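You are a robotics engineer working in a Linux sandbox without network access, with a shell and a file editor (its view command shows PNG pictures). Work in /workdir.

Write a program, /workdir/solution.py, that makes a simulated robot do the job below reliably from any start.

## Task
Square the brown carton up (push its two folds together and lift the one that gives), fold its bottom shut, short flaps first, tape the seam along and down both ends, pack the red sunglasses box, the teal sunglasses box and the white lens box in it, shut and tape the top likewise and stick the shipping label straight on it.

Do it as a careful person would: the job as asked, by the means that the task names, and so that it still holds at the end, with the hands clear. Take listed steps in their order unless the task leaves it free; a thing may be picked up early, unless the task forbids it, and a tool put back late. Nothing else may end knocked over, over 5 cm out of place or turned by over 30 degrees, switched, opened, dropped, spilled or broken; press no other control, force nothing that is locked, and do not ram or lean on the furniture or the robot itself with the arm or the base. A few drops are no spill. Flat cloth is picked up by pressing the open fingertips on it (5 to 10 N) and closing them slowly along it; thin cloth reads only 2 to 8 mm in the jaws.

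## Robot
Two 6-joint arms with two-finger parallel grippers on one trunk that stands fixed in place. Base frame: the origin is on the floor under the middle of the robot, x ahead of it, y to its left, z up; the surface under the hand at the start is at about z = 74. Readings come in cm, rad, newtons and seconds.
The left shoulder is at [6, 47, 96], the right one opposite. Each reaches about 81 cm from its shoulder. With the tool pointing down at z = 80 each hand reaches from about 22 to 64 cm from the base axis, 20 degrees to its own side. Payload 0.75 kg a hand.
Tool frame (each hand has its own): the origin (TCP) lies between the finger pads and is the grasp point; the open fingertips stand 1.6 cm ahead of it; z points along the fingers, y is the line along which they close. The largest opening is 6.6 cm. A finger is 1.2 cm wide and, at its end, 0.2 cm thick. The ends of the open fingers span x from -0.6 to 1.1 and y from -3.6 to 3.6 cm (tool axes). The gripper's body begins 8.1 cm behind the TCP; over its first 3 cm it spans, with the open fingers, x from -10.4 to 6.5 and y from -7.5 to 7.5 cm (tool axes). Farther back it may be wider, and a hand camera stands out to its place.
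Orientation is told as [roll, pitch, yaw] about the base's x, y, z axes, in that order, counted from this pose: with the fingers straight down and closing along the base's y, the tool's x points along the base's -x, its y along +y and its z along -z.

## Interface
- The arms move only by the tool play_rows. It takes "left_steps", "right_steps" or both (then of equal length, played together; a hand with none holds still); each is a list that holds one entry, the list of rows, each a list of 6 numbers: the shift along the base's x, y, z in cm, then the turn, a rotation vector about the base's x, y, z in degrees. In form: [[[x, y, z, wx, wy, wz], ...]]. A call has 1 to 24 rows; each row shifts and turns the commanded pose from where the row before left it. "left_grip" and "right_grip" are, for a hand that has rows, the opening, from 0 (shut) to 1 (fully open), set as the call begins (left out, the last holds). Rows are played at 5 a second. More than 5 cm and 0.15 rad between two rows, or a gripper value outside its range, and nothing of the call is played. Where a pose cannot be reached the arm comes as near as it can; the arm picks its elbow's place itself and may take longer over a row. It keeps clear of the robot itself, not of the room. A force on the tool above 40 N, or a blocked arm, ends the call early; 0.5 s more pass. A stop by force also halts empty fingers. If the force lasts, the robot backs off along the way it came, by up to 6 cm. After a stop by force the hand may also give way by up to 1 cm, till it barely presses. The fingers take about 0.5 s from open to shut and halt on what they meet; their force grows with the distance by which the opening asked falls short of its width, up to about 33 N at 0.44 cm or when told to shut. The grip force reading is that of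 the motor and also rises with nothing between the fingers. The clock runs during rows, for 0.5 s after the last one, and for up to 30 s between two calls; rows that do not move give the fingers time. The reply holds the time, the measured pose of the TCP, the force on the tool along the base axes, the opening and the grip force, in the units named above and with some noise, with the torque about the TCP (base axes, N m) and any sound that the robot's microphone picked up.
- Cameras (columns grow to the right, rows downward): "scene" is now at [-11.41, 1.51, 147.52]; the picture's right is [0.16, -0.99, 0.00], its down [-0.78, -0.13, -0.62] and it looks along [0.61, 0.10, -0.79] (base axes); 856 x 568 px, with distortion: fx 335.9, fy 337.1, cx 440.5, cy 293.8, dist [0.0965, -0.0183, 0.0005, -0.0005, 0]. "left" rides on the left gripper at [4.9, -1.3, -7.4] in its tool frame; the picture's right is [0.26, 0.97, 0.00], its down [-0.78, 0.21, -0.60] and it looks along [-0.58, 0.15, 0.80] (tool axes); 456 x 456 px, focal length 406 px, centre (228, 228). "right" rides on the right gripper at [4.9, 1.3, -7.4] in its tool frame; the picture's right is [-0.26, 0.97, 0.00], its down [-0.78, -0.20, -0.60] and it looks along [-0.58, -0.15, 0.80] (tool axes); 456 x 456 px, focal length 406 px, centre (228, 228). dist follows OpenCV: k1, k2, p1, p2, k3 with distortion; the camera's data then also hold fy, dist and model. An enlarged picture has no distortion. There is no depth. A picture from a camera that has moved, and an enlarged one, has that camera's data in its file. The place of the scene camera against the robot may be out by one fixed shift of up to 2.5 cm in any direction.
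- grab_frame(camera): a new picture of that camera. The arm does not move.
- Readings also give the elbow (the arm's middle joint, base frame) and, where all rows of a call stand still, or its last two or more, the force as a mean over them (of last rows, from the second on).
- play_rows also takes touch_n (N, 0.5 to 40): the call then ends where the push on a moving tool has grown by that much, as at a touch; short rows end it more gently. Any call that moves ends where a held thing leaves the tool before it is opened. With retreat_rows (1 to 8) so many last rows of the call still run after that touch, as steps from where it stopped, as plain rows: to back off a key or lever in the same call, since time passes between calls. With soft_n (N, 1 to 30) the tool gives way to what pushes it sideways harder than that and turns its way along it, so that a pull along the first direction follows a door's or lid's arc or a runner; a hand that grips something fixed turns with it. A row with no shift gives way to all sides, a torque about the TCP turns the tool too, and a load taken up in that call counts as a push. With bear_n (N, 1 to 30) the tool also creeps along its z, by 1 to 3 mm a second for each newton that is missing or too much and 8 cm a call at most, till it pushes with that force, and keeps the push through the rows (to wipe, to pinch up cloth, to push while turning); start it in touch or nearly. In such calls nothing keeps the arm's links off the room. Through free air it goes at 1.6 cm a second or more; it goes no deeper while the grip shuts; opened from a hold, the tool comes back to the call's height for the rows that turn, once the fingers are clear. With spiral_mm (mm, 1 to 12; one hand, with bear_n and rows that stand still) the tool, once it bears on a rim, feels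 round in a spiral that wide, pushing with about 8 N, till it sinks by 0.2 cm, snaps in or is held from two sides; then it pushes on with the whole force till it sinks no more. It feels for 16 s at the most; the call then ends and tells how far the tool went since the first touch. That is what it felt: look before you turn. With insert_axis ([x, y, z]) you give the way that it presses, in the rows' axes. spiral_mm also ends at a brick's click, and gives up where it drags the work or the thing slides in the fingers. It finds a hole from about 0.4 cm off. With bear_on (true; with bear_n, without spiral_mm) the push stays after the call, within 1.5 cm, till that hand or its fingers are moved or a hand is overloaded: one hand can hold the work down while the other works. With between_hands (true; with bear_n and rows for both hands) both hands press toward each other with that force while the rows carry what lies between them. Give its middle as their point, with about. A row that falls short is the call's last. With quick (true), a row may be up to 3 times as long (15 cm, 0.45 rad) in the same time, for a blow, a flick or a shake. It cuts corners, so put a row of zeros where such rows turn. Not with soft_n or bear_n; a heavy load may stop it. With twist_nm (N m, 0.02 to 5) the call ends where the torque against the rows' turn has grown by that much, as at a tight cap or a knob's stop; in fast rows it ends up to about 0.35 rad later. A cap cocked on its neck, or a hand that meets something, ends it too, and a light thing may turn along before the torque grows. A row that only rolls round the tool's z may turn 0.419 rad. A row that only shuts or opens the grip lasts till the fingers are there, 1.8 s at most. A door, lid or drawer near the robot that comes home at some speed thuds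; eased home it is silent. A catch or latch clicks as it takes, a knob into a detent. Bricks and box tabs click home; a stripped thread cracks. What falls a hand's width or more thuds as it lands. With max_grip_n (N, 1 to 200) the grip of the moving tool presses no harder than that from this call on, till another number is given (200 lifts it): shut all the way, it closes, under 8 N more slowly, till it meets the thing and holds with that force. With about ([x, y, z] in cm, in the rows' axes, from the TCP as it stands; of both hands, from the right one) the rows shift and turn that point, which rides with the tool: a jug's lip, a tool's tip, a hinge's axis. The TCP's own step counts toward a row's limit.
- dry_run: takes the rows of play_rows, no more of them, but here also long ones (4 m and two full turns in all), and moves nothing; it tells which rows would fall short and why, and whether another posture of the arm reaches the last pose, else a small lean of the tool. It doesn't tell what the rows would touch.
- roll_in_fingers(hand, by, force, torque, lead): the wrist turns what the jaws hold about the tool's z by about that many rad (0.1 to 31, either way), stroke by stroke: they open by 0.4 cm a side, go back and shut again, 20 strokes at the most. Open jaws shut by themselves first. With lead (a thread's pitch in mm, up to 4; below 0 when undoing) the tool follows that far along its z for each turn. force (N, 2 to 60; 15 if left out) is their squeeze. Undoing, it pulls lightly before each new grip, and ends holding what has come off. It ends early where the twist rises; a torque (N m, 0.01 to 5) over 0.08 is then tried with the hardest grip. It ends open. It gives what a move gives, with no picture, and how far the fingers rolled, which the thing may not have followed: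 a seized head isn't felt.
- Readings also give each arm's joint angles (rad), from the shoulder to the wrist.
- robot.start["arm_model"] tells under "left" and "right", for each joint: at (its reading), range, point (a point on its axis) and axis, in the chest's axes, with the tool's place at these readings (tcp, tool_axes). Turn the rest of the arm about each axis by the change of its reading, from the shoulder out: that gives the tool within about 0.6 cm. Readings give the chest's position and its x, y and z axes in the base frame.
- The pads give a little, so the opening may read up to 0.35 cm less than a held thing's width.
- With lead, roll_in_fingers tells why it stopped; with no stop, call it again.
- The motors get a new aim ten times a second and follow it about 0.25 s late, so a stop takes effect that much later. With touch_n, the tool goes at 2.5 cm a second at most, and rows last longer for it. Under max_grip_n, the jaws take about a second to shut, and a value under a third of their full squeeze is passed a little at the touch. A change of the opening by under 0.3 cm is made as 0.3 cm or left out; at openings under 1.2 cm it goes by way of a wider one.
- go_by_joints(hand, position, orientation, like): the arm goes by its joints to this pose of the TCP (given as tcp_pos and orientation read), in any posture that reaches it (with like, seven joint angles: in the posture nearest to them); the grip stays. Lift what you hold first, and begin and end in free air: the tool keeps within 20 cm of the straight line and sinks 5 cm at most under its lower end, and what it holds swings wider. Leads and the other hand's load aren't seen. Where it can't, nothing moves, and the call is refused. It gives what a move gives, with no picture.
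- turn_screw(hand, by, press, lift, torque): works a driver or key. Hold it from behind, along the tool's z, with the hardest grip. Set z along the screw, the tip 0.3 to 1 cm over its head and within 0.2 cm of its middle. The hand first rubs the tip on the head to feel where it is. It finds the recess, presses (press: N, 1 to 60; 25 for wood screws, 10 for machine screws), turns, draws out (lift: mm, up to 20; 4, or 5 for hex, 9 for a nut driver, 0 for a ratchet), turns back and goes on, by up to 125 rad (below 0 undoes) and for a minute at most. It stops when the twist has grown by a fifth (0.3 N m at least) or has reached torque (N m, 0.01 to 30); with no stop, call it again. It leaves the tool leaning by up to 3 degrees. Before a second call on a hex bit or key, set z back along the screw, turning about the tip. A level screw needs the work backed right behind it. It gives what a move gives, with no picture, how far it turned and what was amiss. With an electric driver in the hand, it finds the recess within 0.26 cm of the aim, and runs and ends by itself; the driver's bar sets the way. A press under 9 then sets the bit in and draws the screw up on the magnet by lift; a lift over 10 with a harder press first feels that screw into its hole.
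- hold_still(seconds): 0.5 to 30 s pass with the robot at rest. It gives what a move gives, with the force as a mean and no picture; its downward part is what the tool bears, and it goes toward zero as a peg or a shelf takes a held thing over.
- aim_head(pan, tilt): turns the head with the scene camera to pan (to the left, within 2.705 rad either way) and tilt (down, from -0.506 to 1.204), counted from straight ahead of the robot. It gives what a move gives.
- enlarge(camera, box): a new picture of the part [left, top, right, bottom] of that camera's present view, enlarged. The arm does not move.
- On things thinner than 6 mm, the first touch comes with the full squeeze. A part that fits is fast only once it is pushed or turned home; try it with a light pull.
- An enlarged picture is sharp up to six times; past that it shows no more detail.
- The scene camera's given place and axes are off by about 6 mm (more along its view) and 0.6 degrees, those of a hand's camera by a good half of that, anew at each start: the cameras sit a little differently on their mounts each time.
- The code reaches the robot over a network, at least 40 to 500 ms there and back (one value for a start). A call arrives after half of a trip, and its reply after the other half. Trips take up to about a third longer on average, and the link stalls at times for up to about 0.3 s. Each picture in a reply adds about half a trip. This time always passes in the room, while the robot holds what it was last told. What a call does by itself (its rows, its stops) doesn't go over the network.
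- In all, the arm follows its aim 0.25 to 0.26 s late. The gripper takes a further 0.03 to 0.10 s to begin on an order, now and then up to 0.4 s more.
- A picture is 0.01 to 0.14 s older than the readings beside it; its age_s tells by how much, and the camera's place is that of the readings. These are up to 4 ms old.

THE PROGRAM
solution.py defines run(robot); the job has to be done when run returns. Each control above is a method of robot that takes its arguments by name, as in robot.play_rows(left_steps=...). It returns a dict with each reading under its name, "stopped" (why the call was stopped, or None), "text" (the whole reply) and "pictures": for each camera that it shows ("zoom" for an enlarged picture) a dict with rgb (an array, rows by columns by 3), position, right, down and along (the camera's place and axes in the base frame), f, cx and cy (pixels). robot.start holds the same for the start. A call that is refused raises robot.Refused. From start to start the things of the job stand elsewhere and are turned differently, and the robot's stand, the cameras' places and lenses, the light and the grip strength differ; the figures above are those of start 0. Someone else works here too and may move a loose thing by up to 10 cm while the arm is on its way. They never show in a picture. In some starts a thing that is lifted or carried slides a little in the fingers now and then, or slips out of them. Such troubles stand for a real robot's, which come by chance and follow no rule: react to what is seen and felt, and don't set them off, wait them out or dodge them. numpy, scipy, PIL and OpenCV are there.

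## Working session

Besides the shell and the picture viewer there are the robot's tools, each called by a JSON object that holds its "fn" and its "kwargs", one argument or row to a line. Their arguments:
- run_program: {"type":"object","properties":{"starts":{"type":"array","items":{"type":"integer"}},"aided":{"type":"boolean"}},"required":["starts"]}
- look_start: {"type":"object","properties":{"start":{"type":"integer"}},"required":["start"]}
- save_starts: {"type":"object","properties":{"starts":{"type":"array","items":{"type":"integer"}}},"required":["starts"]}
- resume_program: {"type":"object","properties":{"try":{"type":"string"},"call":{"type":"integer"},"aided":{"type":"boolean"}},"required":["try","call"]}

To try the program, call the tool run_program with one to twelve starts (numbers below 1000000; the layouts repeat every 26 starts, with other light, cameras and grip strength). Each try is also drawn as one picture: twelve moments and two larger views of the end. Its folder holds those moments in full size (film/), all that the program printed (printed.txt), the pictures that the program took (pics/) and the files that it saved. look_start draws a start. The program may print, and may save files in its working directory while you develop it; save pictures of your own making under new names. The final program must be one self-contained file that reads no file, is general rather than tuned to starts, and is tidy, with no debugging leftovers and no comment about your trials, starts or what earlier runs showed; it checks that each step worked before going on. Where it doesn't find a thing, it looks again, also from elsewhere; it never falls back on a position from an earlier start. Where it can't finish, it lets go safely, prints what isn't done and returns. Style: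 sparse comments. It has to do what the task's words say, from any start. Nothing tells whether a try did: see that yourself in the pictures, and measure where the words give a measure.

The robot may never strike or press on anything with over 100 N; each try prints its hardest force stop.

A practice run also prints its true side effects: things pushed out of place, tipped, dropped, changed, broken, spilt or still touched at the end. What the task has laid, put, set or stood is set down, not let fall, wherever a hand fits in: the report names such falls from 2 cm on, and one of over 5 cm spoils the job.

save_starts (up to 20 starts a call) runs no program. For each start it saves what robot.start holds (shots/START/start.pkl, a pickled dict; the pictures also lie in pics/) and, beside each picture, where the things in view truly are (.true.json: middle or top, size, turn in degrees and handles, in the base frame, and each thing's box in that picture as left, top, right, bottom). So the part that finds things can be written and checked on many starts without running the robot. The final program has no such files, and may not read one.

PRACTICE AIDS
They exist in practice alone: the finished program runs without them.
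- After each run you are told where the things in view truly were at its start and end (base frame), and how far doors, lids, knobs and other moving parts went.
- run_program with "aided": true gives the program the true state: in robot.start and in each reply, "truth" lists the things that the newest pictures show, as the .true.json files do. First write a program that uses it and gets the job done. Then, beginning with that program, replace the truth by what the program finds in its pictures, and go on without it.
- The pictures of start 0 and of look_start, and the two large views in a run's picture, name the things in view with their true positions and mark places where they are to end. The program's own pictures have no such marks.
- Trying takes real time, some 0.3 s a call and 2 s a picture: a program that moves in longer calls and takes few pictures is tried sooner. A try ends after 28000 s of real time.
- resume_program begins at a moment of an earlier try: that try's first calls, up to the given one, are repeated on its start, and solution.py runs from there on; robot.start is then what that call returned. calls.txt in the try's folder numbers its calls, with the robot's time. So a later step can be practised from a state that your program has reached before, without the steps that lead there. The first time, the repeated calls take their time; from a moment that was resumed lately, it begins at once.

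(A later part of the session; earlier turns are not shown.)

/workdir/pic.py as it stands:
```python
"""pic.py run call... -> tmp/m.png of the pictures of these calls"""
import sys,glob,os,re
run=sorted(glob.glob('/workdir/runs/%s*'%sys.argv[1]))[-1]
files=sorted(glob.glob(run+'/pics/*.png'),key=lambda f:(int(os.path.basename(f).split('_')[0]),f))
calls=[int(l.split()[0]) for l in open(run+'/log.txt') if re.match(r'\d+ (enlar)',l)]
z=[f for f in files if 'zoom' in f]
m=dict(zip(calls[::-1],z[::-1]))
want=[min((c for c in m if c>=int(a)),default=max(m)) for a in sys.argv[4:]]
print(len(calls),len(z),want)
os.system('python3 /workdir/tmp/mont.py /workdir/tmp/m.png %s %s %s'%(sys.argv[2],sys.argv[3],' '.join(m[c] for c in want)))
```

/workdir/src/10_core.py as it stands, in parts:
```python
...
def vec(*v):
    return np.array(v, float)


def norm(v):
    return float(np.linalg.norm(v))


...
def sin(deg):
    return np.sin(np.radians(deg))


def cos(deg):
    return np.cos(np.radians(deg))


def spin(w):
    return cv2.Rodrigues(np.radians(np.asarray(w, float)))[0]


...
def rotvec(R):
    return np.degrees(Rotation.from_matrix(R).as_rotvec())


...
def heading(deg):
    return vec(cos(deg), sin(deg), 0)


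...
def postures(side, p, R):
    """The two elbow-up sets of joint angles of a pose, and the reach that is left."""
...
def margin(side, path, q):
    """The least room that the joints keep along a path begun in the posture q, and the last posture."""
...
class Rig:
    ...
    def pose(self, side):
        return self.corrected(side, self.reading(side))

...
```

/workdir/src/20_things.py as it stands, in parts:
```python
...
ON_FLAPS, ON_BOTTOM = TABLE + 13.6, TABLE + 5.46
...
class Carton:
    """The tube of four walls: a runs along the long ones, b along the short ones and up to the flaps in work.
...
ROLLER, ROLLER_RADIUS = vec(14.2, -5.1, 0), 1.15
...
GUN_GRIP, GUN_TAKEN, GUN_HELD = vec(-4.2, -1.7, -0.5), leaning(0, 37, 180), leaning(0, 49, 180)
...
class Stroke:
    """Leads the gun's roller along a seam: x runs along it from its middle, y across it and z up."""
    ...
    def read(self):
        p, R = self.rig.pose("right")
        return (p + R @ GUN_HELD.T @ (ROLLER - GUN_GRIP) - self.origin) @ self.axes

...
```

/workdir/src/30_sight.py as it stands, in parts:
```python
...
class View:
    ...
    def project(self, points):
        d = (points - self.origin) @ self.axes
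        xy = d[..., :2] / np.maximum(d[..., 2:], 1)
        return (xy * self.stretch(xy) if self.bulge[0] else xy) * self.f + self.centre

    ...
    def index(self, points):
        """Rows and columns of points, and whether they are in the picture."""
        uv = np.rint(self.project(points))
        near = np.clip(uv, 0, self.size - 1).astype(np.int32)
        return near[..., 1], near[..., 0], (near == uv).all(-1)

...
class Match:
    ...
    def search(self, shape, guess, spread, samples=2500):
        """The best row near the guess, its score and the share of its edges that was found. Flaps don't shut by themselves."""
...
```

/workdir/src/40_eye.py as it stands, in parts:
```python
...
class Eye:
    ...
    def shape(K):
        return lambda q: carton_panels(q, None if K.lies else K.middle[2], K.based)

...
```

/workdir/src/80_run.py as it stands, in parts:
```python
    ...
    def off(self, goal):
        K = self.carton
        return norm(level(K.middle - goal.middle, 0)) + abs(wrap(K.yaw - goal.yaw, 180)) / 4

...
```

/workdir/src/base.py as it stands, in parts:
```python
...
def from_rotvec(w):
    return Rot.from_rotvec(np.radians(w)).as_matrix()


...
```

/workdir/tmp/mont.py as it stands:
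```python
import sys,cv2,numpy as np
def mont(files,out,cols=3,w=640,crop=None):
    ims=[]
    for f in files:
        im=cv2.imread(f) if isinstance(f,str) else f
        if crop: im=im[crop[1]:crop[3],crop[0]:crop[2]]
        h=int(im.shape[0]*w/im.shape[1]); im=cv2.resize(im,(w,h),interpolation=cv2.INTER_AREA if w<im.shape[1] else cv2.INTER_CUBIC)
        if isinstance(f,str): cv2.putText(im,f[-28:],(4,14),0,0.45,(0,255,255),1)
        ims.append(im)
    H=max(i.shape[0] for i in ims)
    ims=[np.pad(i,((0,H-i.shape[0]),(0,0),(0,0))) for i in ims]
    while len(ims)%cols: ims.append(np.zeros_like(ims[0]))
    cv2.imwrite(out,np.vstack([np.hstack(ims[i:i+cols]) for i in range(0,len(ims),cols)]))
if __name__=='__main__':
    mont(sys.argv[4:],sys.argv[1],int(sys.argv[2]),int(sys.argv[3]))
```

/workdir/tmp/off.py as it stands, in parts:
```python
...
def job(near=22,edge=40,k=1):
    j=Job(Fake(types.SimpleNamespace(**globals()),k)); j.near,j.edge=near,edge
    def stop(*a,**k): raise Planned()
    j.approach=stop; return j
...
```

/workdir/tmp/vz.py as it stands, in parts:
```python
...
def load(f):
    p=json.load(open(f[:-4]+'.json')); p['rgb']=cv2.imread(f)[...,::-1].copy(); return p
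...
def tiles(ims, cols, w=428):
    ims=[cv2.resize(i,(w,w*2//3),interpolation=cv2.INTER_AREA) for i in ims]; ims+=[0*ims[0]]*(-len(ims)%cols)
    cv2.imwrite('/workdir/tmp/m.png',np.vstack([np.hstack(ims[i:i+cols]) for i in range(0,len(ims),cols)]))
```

View /workdir/tmp/m.png

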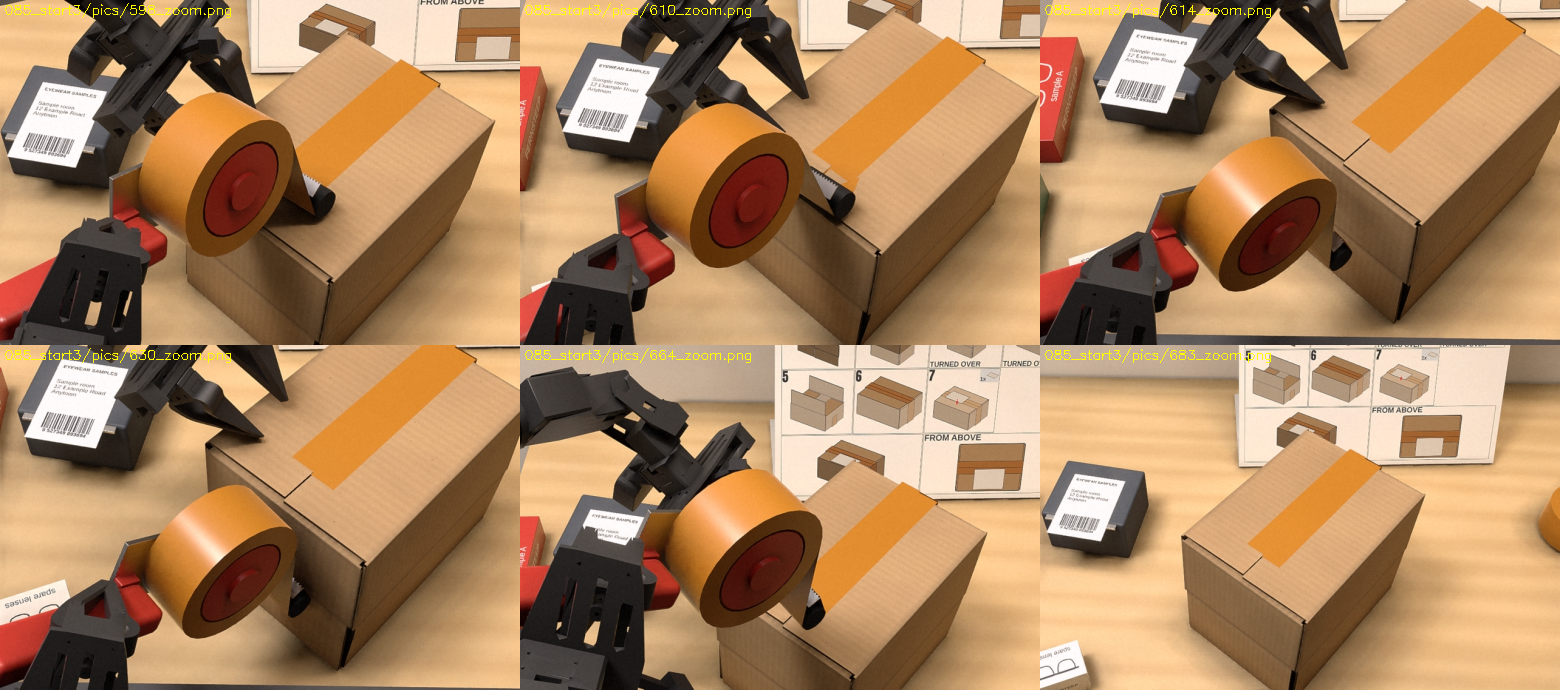

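```bash
cd /workdir && cat > tmp/g7.py <<'E'
exec(open('/workdir/tmp/off.py').read())
np.set_printoptions(precision=1)
R_=pickle.load(open('/workdir/runs/%s_start3/rec.pkl'%sys.argv[1],'rb'))
print(R_[0]['truth'])
for r in R_[::int(sys.argv[2])]:
    t=r['truth']; c=vec(*t['centre']); h=vec(*t['handles'][0]); p,R=r['pose']
    A0=R@GUN_HELD.T
    def miss(w):
        A=A0@spin(w); return np.r_[(c+A@vec(-9.4,-1.7,0)-h)/0.05,(np.degrees(np.arccos(A[2,2]))-t['tilt'])/0.3,w/30]
    w=least_squares(miss,np.zeros(3)).x; A=A0@spin(w); z=A[:,2]@r['axes']; z0=A0[:,2]@r['axes']
    print(r['n'],'tilt',t['tilt'],'in hand',w,'grip',(p-c)@A,'roller',(c+A@ROLLER-r['origin'])@r['axes'],'skew/roll',np.degrees(z[[0,2]]),'hand',np.degrees(z0[[0,2]]))
E
python3 tmp/g7.py 085 2
```

```text
{'name': 'red tape gun', 'centre': [56.4, -27.0, 100.5], 'size': [30.7, 12.5, 5.8], 'yaw': 151.0, 'tilt': 87, 'foot_top_z': [84.1, 116.9], 'handles': [[56.9, -26.8, 110.0]], 'n': 29}
29 tilt 87 in hand [ 2.3 -0.  -0.6] grip [-5.3 -1.7 -0.6] roller [-16.9   0.3  -5.4] skew/roll [2.3 3. ] hand [0.  2.5]
33 tilt 87 in hand [ 2.4 -0.6 -0.8] grip [-5.3 -1.7 -0.6] roller [-16.9   0.3  -7.3] skew/roll [2.3 3. ] hand [0.1 2. ]
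37 tilt 86 in hand [ 6.1  0.8 -0.7] grip [-5.3 -1.8 -0.6] roller [-14.3  -0.3  -8.7] skew/roll [6.1 4. ] hand [0.  3.5]
76 tilt 81 in hand [-6.2 -3.8  9. ] grip [-5.7 -1.3 -1.2] roller [7.4 2.2 1.1] skew/roll [0.9 9. ] hand [-0.6  1.9]
80 tilt 81 in hand [-6.5 -4.2  9.3] grip [-5.7 -1.3 -1.1] roller [8.7 2.3 1.2] skew/roll [1.8 9. ] hand [-0.4  1.6]
84 tilt 81 in hand [-6.  -4.3  8.4] grip [-5.7 -1.3 -1.1] roller [10.1  2.3  1. ] skew/roll [2.1 9. ] hand [-0.3  2. ]
88 tilt 81 in hand [-6.  -4.4  8.3] grip [-5.7 -1.3 -1.1] roller [11.2  2.2  1. ] skew/roll [2.1 9. ] hand [-0.3  2. ]
92 tilt 91 in hand [ 5.  -5.3 -6.2] grip [-5.9 -1.5 -1.3] roller [16.   2.3 -5.4] skew/roll [ 6.8 -1. ] hand [-0.1  1.1]
96 tilt 89 in hand [ 4.2 -5.4 -6. ] grip [-6.  -1.5 -1.2] roller [15.6  2.7 -9.3] skew/roll [7. 1.] hand [0.4 2.6]
100 tilt 89 in hand [ 4.  -5.4 -6. ] grip [-5.9 -1.5 -1.3] roller [14.4  2.4 -9.1] skew/roll [7. 1.] hand [0.5 2.5]
104 tilt 89 in hand [ 4.1 -5.3 -6.2] grip [-5.9 -1.5 -1.2] roller [13.5  2.4 -9.2] skew/roll [6.6 1. ] hand [0.1 2.6]
108 tilt 90 in hand [ 4.9 -5.7 -7.2] grip [-5.9 -1.5 -1.2] roller [13.5  2.4 -9.2] skew/roll [6.5 0. ] hand [-0.7  2. ]
112 tilt 91 in hand [ 6.2 -6.5 -8. ] grip [-6.  -1.6 -1.2] roller [ 13.3   2.5 -10.8] skew/roll [ 7.7 -1. ] hand [-0.8  1.7]
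116 tilt 92 in hand [ 6.9 -7.6 -7.5] grip [-5.9 -1.6 -1.2] roller [ 13.2   2.6 -10.8] skew/roll [ 8.6 -2. ] hand [-1.2  0.9]
120 tilt 93 in hand [ 7.7 -7.4 -7.2] grip [-5.9 -1.6 -1.2] roller [ 13.    2.7 -11.7] skew/roll [ 9.4 -3. ] hand [-0.6  0.5]
124 tilt 92 in hand [ 8.3 -8.  -9.5] grip [-6.  -1.6 -1.2] roller [ 13.    2.9 -11.7] skew/roll [10.5 -2. ] hand [-0.3  1.6]
128 tilt 93 in hand [ 10.9  -9.9 -10.8] grip [-5.9 -1.6 -1.2] roller [13.2  3.1 -9. ] skew/roll [13.5 -3. ] hand [-0.2  1.9]
132 tilt 94 in hand [ 12.3 -10.3 -11.7] grip [-5.9 -1.6 -1.3] roller [13.2  3.  -8. ] skew/roll [14.5 -4. ] hand [-0.3  1.7]
136 tilt 93 in hand [ 12.1 -11.  -11.6] grip [-5.9 -1.6 -1.2] roller [13.2  3.3 -5. ] skew/roll [14.9 -3. ] hand [-0.4  2.4]
140 tilt 93 in hand [ 11.9 -10.8 -11.6] grip [-5.8 -1.5 -1.2] roller [13.3  3.3 -3.6] skew/roll [14.9 -3. ] hand [-0.1  2.3]
```

```bash
cd /workdir; python3 pic.py 085 2 700 29 39
```

```text
47 48 [29, 39]
```

View /workdir/tmp/m.png

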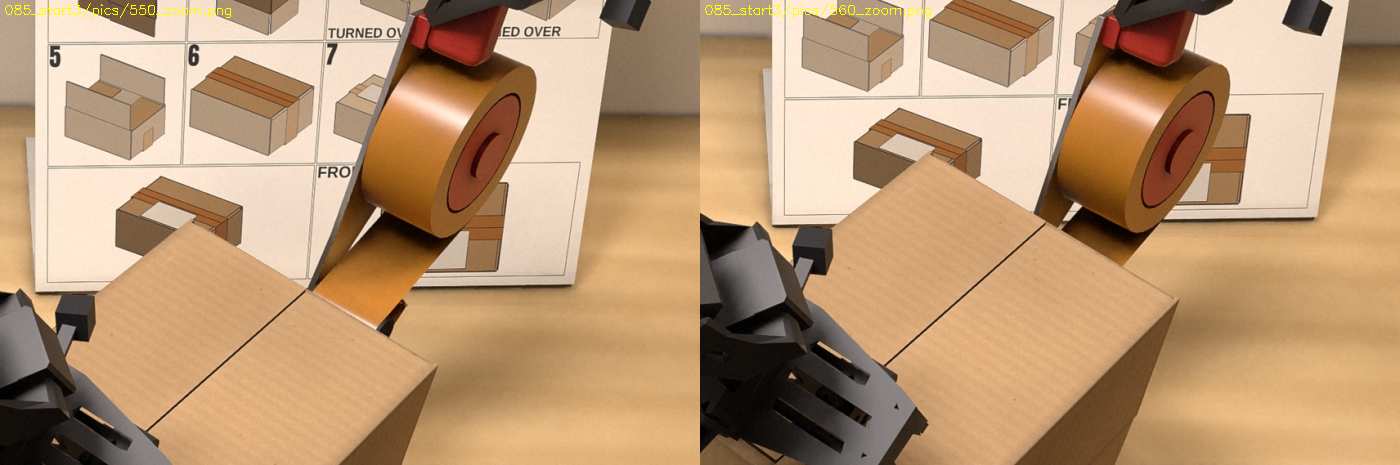

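```bash
cd /workdir && cat > tmp/g8.py <<'E'
exec(open('/workdir/tmp/off.py').read())
np.set_printoptions(precision=1)
def true_pose(r):
    t=r['truth']; c=vec(*t['centre']); h=vec(*t['handles'][0]); p,R=r['pose']; A0=R@GUN_HELD.T
    def miss(w):
        A=A0@spin(w); return np.r_[(c+A@vec(-9.4,-1.7,0)-h)/0.05,(np.degrees(np.arccos(A[2,2]))-t['tilt'])/0.3,w/30,(w[0]+0.72*w[2])/2]
    return c,A0@spin(least_squares(miss,np.zeros(3)).x)
def view_of(r):
    v=object.__new__(View); v.__dict__.update(r['view']); v.rgb=v.rgb.astype(np.float32); return v
if __name__=='__main__':
  R_=pickle.load(open('/workdir/runs/085_start3/rec.pkl','rb')); tiles=[]
  for r in [R_[i] for i in (0,8,15,len(R_)-1)]:
    v=view_of(r); c,A=true_pose(r); im=cv2.resize(v.rgb.astype(np.uint8),None,fx=2,fy=2,interpolation=cv2.INTER_CUBIC)
    P=lambda pts:(2*v.project(c+np.array(pts)@A.T)+0.5).astype(np.int32)
    for (cx,cy,rr,zz) in ((3.8,1,5.3,2.4),(3.8,1,5.3,-2.4),(3.8,1,3.7,2.4),(14.2,-5.1,1.15,2.5)):
        cv2.polylines(im,[P([(cx+rr*cos(t),cy+rr*sin(t),zz) for t in range(0,361,10)])],False,(0,255,0),1)
    cv2.polylines(im,[P([(x,y,1.6) for x,y in ((-15.3,-2.8),(-3,-2.8),(-3,-0.6),(-15.3,-0.6))])],True,(0,255,0),1)
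    m=P([(5,-1,0)])[0]; pad=cv2.copyMakeBorder(im,400,400,400,400,cv2.BORDER_CONSTANT); tiles.append(pad[m[1]+400-330:m[1]+400+330,m[0]+400-380:m[0]+400+380])
  cv2.imwrite('/workdir/tmp/m.png',np.vstack([np.hstack(tiles[:2]),np.hstack(tiles[2:])])[...,::-1])
E
python3 tmp/g8.py
```

```text
(no output)
```

View /workdir/tmp/m.png

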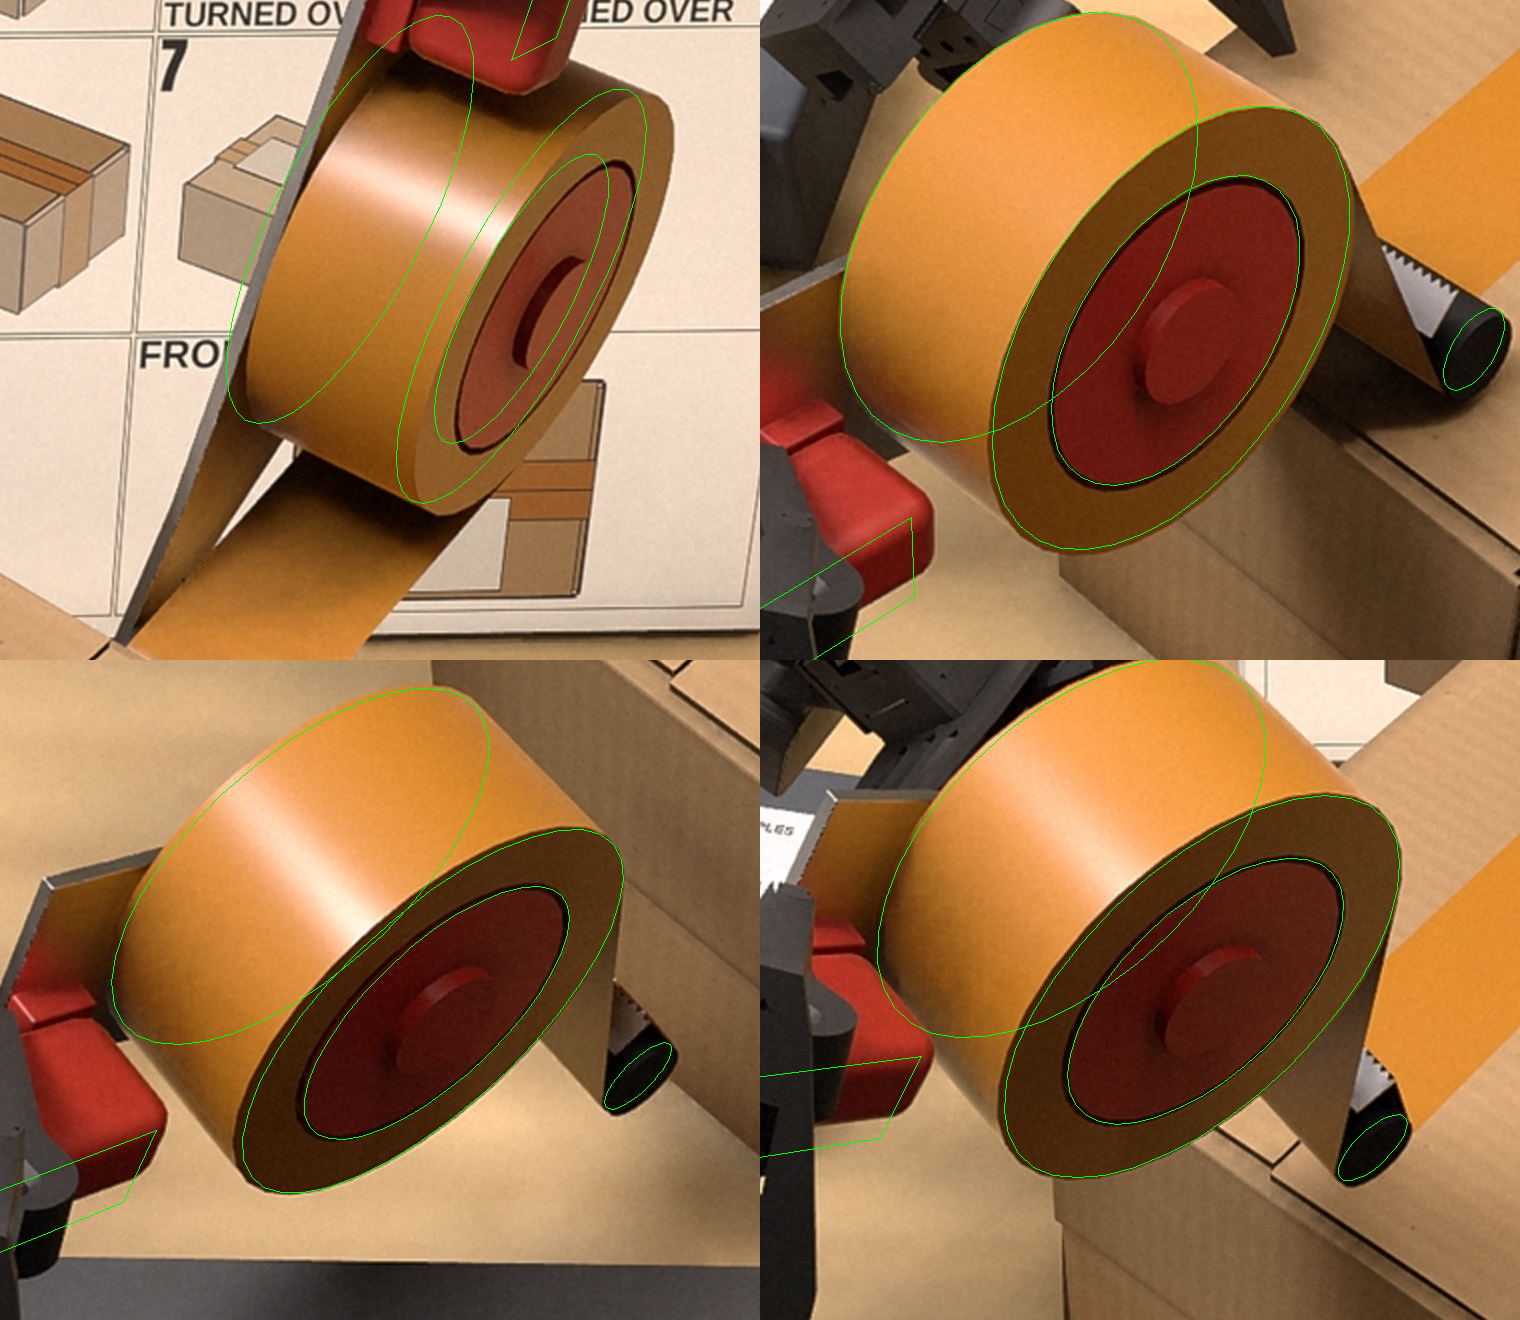

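```bash
cd /workdir && cat >> src/30_sight.py <<'E'


def ring(x, y, z, radius, count):
    return [(vec(x, y, z) + radius * heading(t), 3.14 * radius / count * heading(t + 90)) for t in np.linspace(0, 360, count, False)]


class GunMatch(Match):
    """Fits the rims of the roll, its hub and the roller, and the edge of the tape between them. A shape gives the gun's middle and axes."""
    PIECES = np.array(ring(3.8, 1, -2.4, 5.35, 32) + ring(3.8, 1, 2.4, 5.35, 32) + ring(3.8, 1, 2.4, 3.75, 24) + 2 * ring(14.2, -5.1, 2.5, 1.3, 12)
                      + [(p, vec(0.4, -0.8, 0)) for p in np.linspace((9.2, 2.1, 2.4), (12.8, -5.2, 2.4), 8)])

    def score(self, shape, q, level):
        middles, axes = shape(q)
        points, ways = np.einsum("nij,pkj->knpi", axes, self.PIECES)
        points += middles[:, None]
        rows, columns, seen = self.view.index(points)
        seen[:, :32] &= (np.cross(ways[:, :32], axes[:, None, :, 2]) * (self.view.origin - points[:, :32])).sum(2) > 0
        d = self.view.project(points + ways) - self.view.project(points - ways)
        share = np.linalg.norm(self.PIECES[:, 1], axis=1) * 2 * (seen & self.open[rows, columns])
        found = (self.levels[level][np.rint(np.arctan2(d[..., 1], d[..., 0]) * 12 / np.pi).astype(int) % 12, rows, columns] * share).sum(1)
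        return 2 * (found - 0.25 * share.sum(1)), found / (share.sum(1) + 20)
E
cat > tmp/g9.py <<'E'
__name__='x'
exec(open('/workdir/tmp/g8.py').read())
def gun_in(pose,q):
    p,R=pose
    A=R@GUN_HELD.T@Rotation.from_rotvec(np.radians(np.c_[-0.72*q[:,3],q[:,2:4]])).as_matrix()
    return p-np.einsum('nij,nj->ni',A,GUN_GRIP+np.c_[q[:,0],0.02*q[:,3]+0.15,q[:,1]]),A
R_=pickle.load(open('/workdir/runs/085_start3/rec.pkl','rb'))
for r in R_[::2]:
    v=view_of(r); c,A=true_pose(r); t=time.time()
    v.rgb=cv2.resize(v.rgb,None,fx=.5,fy=.5,interpolation=cv2.INTER_AREA); v.f=v.f*.5; v.centre=.5*(v.centre+.5)-.5; v.size=v.size//2
    m=GunMatch(v,c,'orange',0,np.zeros(v.rgb.shape[:2],bool))
    q,s,sh=m.search(lambda q:gun_in(r['pose'],q),(-0.8,-0.3,-3,0),(0.8,0.5,5,6),2500)
    cc,AA=gun_in(r['pose'],q[None]); cc,AA=cc[0],AA[0]
    print(r['n'],q,round(s),round(sh,2),'err roller',(cc+AA@ROLLER-c-A@ROLLER)@r['axes'],'rot',rotvec(AA@A.T)@r['axes'],round(time.time()-t,1))
E
python3 tmp/g9.py
```

```text
29 [-1.  -0.7 -0.7 -1.1] 120 0.69 err roller [0.3 0.7 0.3] rot [ 0.3 -0.5 -0.3] 0.4
33 [-0.9 -0.7 -0.9 -1.9] 112 0.66 err roller [0.4 0.5 0.5] rot [ 0.2 -1.1 -0.8] 0.4
37 [-1.1 -0.6 -1.  -0.5] 95 0.59 err roller [0.  0.7 0. ] rot [0.6 0.3 0.6] 0.4
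76 [-1.4 -0.8 -4.1  8.5] 136 0.76 err roller [ 0.1  0.2 -0. ] rot [ 0.1 -0.4 -0.4] 0.4
80 [-1.5 -0.5 -5.1  8.7] 142 0.79 err roller [ 0.1  0.2 -0.1] rot [ 0.  -0.5 -1. ] 0.3
84 [-1.6 -0.3 -5.6  8.2] 141 0.78 err roller [-0.1  0.2 -0. ] rot [ 0.3 -0.1 -1.3] 0.3
88 [-1.8 -0.2 -5.7  7.5] 133 0.75 err roller [-0.1  0.  -0.3] rot [-0.2 -0.7 -1.5] 0.4
92 [-1.6 -0.7 -5.6 -6.6] 135 0.75 err roller [0.1 0.1 0.1] rot [ 0.3 -0.4 -0.2] 0.4
96 [-1.5 -0.9 -5.2 -5.5] 132 0.75 err roller [0.1 0.1 0.3] rot [0.1 0.4 0.3] 0.4
100 [-1.6 -0.7 -5.6 -6.4] 133 0.75 err roller [ 0.2 -0.   0. ] rot [-0.5 -0.4 -0.4] 0.3
104 [-1.7 -0.7 -5.9 -6.4] 136 0.76 err roller [0.  0.1 0.1] rot [-0.2 -0.2 -0.8] 0.4
108 [-1.7 -0.6 -6.6 -7.2] 133 0.75 err roller [-0.   0.2  0.1] rot [ 0.1 -0.  -0.9] 0.4
112 [-1.7 -0.8 -6.6 -8.1] 133 0.75 err roller [0.1 0.1 0.2] rot [ 0.3 -0.1  0.1] 0.4
116 [-1.9 -0.6 -7.5 -8.8] 130 0.73 err roller [ 0.1 -0.1 -0.3] rot [ 0.4 -1.3  0.3] 0.4
120 [-1.3 -1.3 -5.8 -7. ] 119 0.69 err roller [0.2 0.2 0.4] rot [1.6 0.1 2.6] 0.4
124 [-1.2 -1.3 -6.2 -8.8] 119 0.69 err roller [0.2 0.1 0.6] rot [0.9 0.7 2.4] 0.4
128 [ -1.7  -0.8  -9.5 -12.9] 117 0.68 err roller [ 0.4  0.  -0.3] rot [ 0.9 -2.1  1.1] 0.4
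132 [ -1.4  -1.2  -8.6 -13.3] 107 0.64 err roller [0.4 0.  0. ] rot [ 1.3 -1.6  2.8] 0.4
136 [ -1.2  -1.3  -9.2 -13.3] 103 0.63 err roller [0.6 0.1 0.1] rot [ 1.1 -1.7  2.8] 0.4
140 [ -1.6  -0.8 -10.1 -14.1] 111 0.66 err roller [ 0.4  0.  -0.3] rot [ 0.8 -2.6  1.5] 0.4
```

```bash
cd /workdir && cat > tmp/g6.py <<'E'
exec(open('/workdir/tmp/off.py').read())
for H in (ON_FLAPS,ON_BOTTOM):
  for x,y,yaw in ((41,-14.3,-45),(38,-10.2,-43),(44,-14,-45),(41,-14,-52),(41,-14,-38)):
    j=job(26,40); K=Carton(vec(x,y,H),heading(yaw)); S=Stroke(j.rig,K); e=S.END; out=[]
    for X in (-13,-6,0,6,13):
        out.append(' '.join('%3d'%margin('right',[S.pose(X,0,1,r)],postures('right',*S.pose(X,0,1,r))[0][0])[0] for r in (100,90,80,70,55,40)))
    print(round(H),x,y,yaw,' | '.join(out))
E
python3 tmp/g6.py
```

```text
88 41 -14.3 -45  55  58  52  47  46  53 |  59  54  51  50  54  62 |  55  52  52  54  61  56 |  51  51  54  59  57  48 |  49  53  59  59  49  40
88 38 -10.2 -43  58  56  51  48  50  57 |  57  53  51  52  58  59 |  53  52  53  57  60  52 |  50  52  56  62  53  45 |  49  54  60  54  44  31
88 44 -14 -45  45  53  54  48  45  50 |  57  56  52  50  52  59 |  57  53  52  53  59  56 |  53  52  54  58  58  49 |  50  53  58  58  50  40
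88 41 -14 -52  60  54  51  49  53  61 |  54  52  52  54  61  56 |  51  51  54  59  57  48 |  49  52  58  60  50  41 |  49  56  59  51  39  17
88 41 -14 -38  45  54  54  46  41  45 |  58  57  51  47  48  54 |  59  54  50  50  54  62 |  54  52  52  54  61  55 |  50  51  55  60  55  47
79 41 -14.3 -45  53  44  36  32  36  47 |  46  39  35  36  44  56 |  41  37  37  41  52  53 |  36  36  40  47  57  47 |  33  38  45  54  50  38
79 38 -10.2 -43  50  42  36  34  40  52 |  43  38  36  39  48  54 |  38  36  38  44  56  48 |  35  37  42  50  53  42 |  33  40  48  55  44  32
79 44 -14 -45  50  46  38  33  34  45 |  48  41  36  35  42  53 |  43  38  37  40  49  51 |  38  37  39  45  55  45 |  35  38  44  52  48  37
79 41 -14 -52  47  40  35  35  43  55 |  41  37  37  41  52  53 |  36  36  40  47  57  47 |  34  37  44  53  51  39 |  33  41  51  54  42  28
79 41 -14 -38  49  49  39  31  29  40 |  51  43  36  32  37  49 |  46  39  35  36  45  57 |  40  36  37  41  52  53 |  36  36  41  48  56  46
```

```bash
cd /workdir && cat tmp/ed.py && sed -n '1,94p' src/20_things.py && grep -n "Stroke\|GUN_HELD\|GUN_GRIP\|stroke\." src/[3-8]*.py | grep -v "^src/60"
```

```text
import re
def sub(f,a,b,n=1):
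    p='/workdir/'+(f if '/' in f else __import__('glob').glob('/workdir/src/%s*'%f)[0][9:]); s=open(p).read()
    assert s.count(a)>=1,(f,a[:60]); assert n==0 or s.count(a)==n,(f,s.count(a),a[:60])
    open(p,'w').write(s.replace(a,b))
def fn(f,name,new):
    """replace a method or function by name"""
    p='/workdir/'+(f if '/' in f else __import__('glob').glob('/workdir/src/%s*'%f)[0][9:]); L=open(p).read().split('\n')
    want=len(new.lstrip('\n'))-len(new.lstrip('\n').lstrip(' ')) if new.strip() else 4
    i=[k for k,l in enumerate(L) if re.match(r' {%d}def %s\('%(want,name),l)]; assert len(i)==1,(name,i); i=i[0]
    j=i+1
    while j<len(L) and (not L[j].strip() or len(L[j])-len(L[j].lstrip())>want): j+=1
    k=j
    while not L[k-1].strip(): k-=1
    L[i:(k if new.strip() else j)]=new.strip('\n').split('\n') if new.strip() else []
    open(p,'w').write('\n'.join(L))


# ---------------------------------------------------------------- the things

BOXES = {"red": (16, 5.4, 4.2), "teal": (16, 5.4, 4.2), "white": (7, 5, 4)}
LANES = {"red": 1, "teal": -1, "white": 0}
FLAPS = [("short", -1), ("short", 1), ("long", -1), ("long", 1)]
PLACE, SEAM = vec(41, -14.3, 0), 140.0
FLAT = (41.4, 27.2, 1.3)
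ON_FLAPS, ON_BOTTOM = TABLE + 13.6, TABLE + 5.46


class Item:
    """A thing that lies on the table."""

    def __init__(self, p, yaw, size):
        self.centre, self.yaw, self.size = level(p, TABLE + size[2] / 2), yaw, vec(*size)
        self.axes = turn(EZ, yaw)

    def at(self, *local):
        return self.centre + self.axes @ local

    def block(self, room=0.0):
        return block(self.centre, self.axes, self.size + vec(2 * room, 2 * room, 0))

    def blocks(self):
        return gun_blocks(self.centre, self.axes) if self.size[0] == GUN[0] else [self.block()]

    def grasps(self, skew=False):
        """Ways to take a box by its long sides: (cost, pose in its own axes). Skew ones reach farther, but hold it less exactly."""
        skews = list(product((0, -10, 10, -20, 20), (0, -12, 12))) if skew else [(0, 0)]
        return [(abs(lean) / 50 + abs(aside) / 12 + abs(twist) / 15, tip(-0.2 * EZ, turn(EZ, twist) @ turn(EX, aside) @ leaning(flip, lean)))
                for flip in (0, 180) for lean in range(-50, 51, 10) for aside, twist in skews]

    def held(self, grasp, lift=0.0):
        return self.at(*grasp[0]) + lift * EZ, self.axes @ grasp[1]

    def balls(self, grasp):
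        """The box as balls in the axes of the hand that holds it."""
        along = np.linspace(-1, 1, 5)[:, None] * EX * (self.size[0] / 2 - 2.4)
        return np.c_[(along - grasp[0]) @ grasp[1], np.full(5, 3.0)]

    def outline(self, room=0.0):
        x, y = self.size[:2] / 2 + room
        edge = [(t * x, k * y, 0) for t in np.linspace(-1, 1, 9) for k in (-1, 0, 1)]
        return self.centre + np.array(edge) @ self.axes.T


class Carton:
    """The tube of four walls: a runs along the long ones, b along the short ones and up to the flaps in work.

    It is based when the other end is taped shut."""
    LONG, WIDE, WALL, FLAP, BOARD = 12.0, 8.5, 5.1, 8.5, 0.36

    def __init__(self, middle, a, up=EZ, corner=90.0, flaps=None, based=False):
        self.middle, self.a, self.up, self.corner, self.lies = middle, a, up, corner, up[2] < 0.5
        self.based = based if self.lies else middle[2] == ON_BOTTOM
        self.b, self.yaw = turn(up, corner) @ a, azimuth(a)
        self.flaps = flaps or dict.fromkeys(FLAPS, 0.0)

    @classmethod
    def lying(cls, foot, yaw, corner, based=False):
        """On a long wall, whose middle is at foot, with open flaps toward the robot."""
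        a = heading(yaw)
        return cls(level(foot, TABLE + cls.BOARD) + cls.WIDE * (cos(corner) * a + sin(corner) * EZ), a, heading(yaw - 90), corner, None, based)

    @property
    def foot(self):
        return level(self.middle - self.WIDE * self.b, TABLE)

    @property
    def axes(self):
        return np.column_stack([self.a, np.cross(self.up, self.a), self.up])

    @property
    def top(self):
        return self.middle + (self.WALL + self.BOARD) * self.up

    def hinge(self, kind, k):
        """The middle of a flap's crease, the way into the carton from there and half the crease."""
        if kind == "short":
            centre = self.middle + k * self.LONG * self.a + (self.WALL - self.BOARD) * self.up
            return centre, k * np.cross(self.up, self.b), self.WIDE * self.b
        return self.middle + k * self.WIDE * self.b + self.WALL * self.up, -k * np.cross(self.up, self.a), self.LONG * self.a

    def on_flap(self, kind, k, angle, out, along=0.0):
        """A point on the outer face of a flap that is folded in by this angle."""
        H, u, half = self.hinge(kind, k)
        s, c = sin(angle), cos(angle)
        return H + along * unit(half) + out * (s * u + c * self.up) + self.BOARD * (s * self.up - c * u)

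    def flap(self, kind, k, angle):
        H, u, half = self.hinge(kind, k)
        d = sin(angle) * u + cos(angle) * self.up
src/80_run.py:103:        stroke, goal, cramped, self.cramped = Stroke(self.rig, K), station(K.middle[2]), self.cramped, False
src/80_run.py:109:            if self.off(goal) > 2 and (cramped or roomiest("right", stroke.path())[0] < 10):
```

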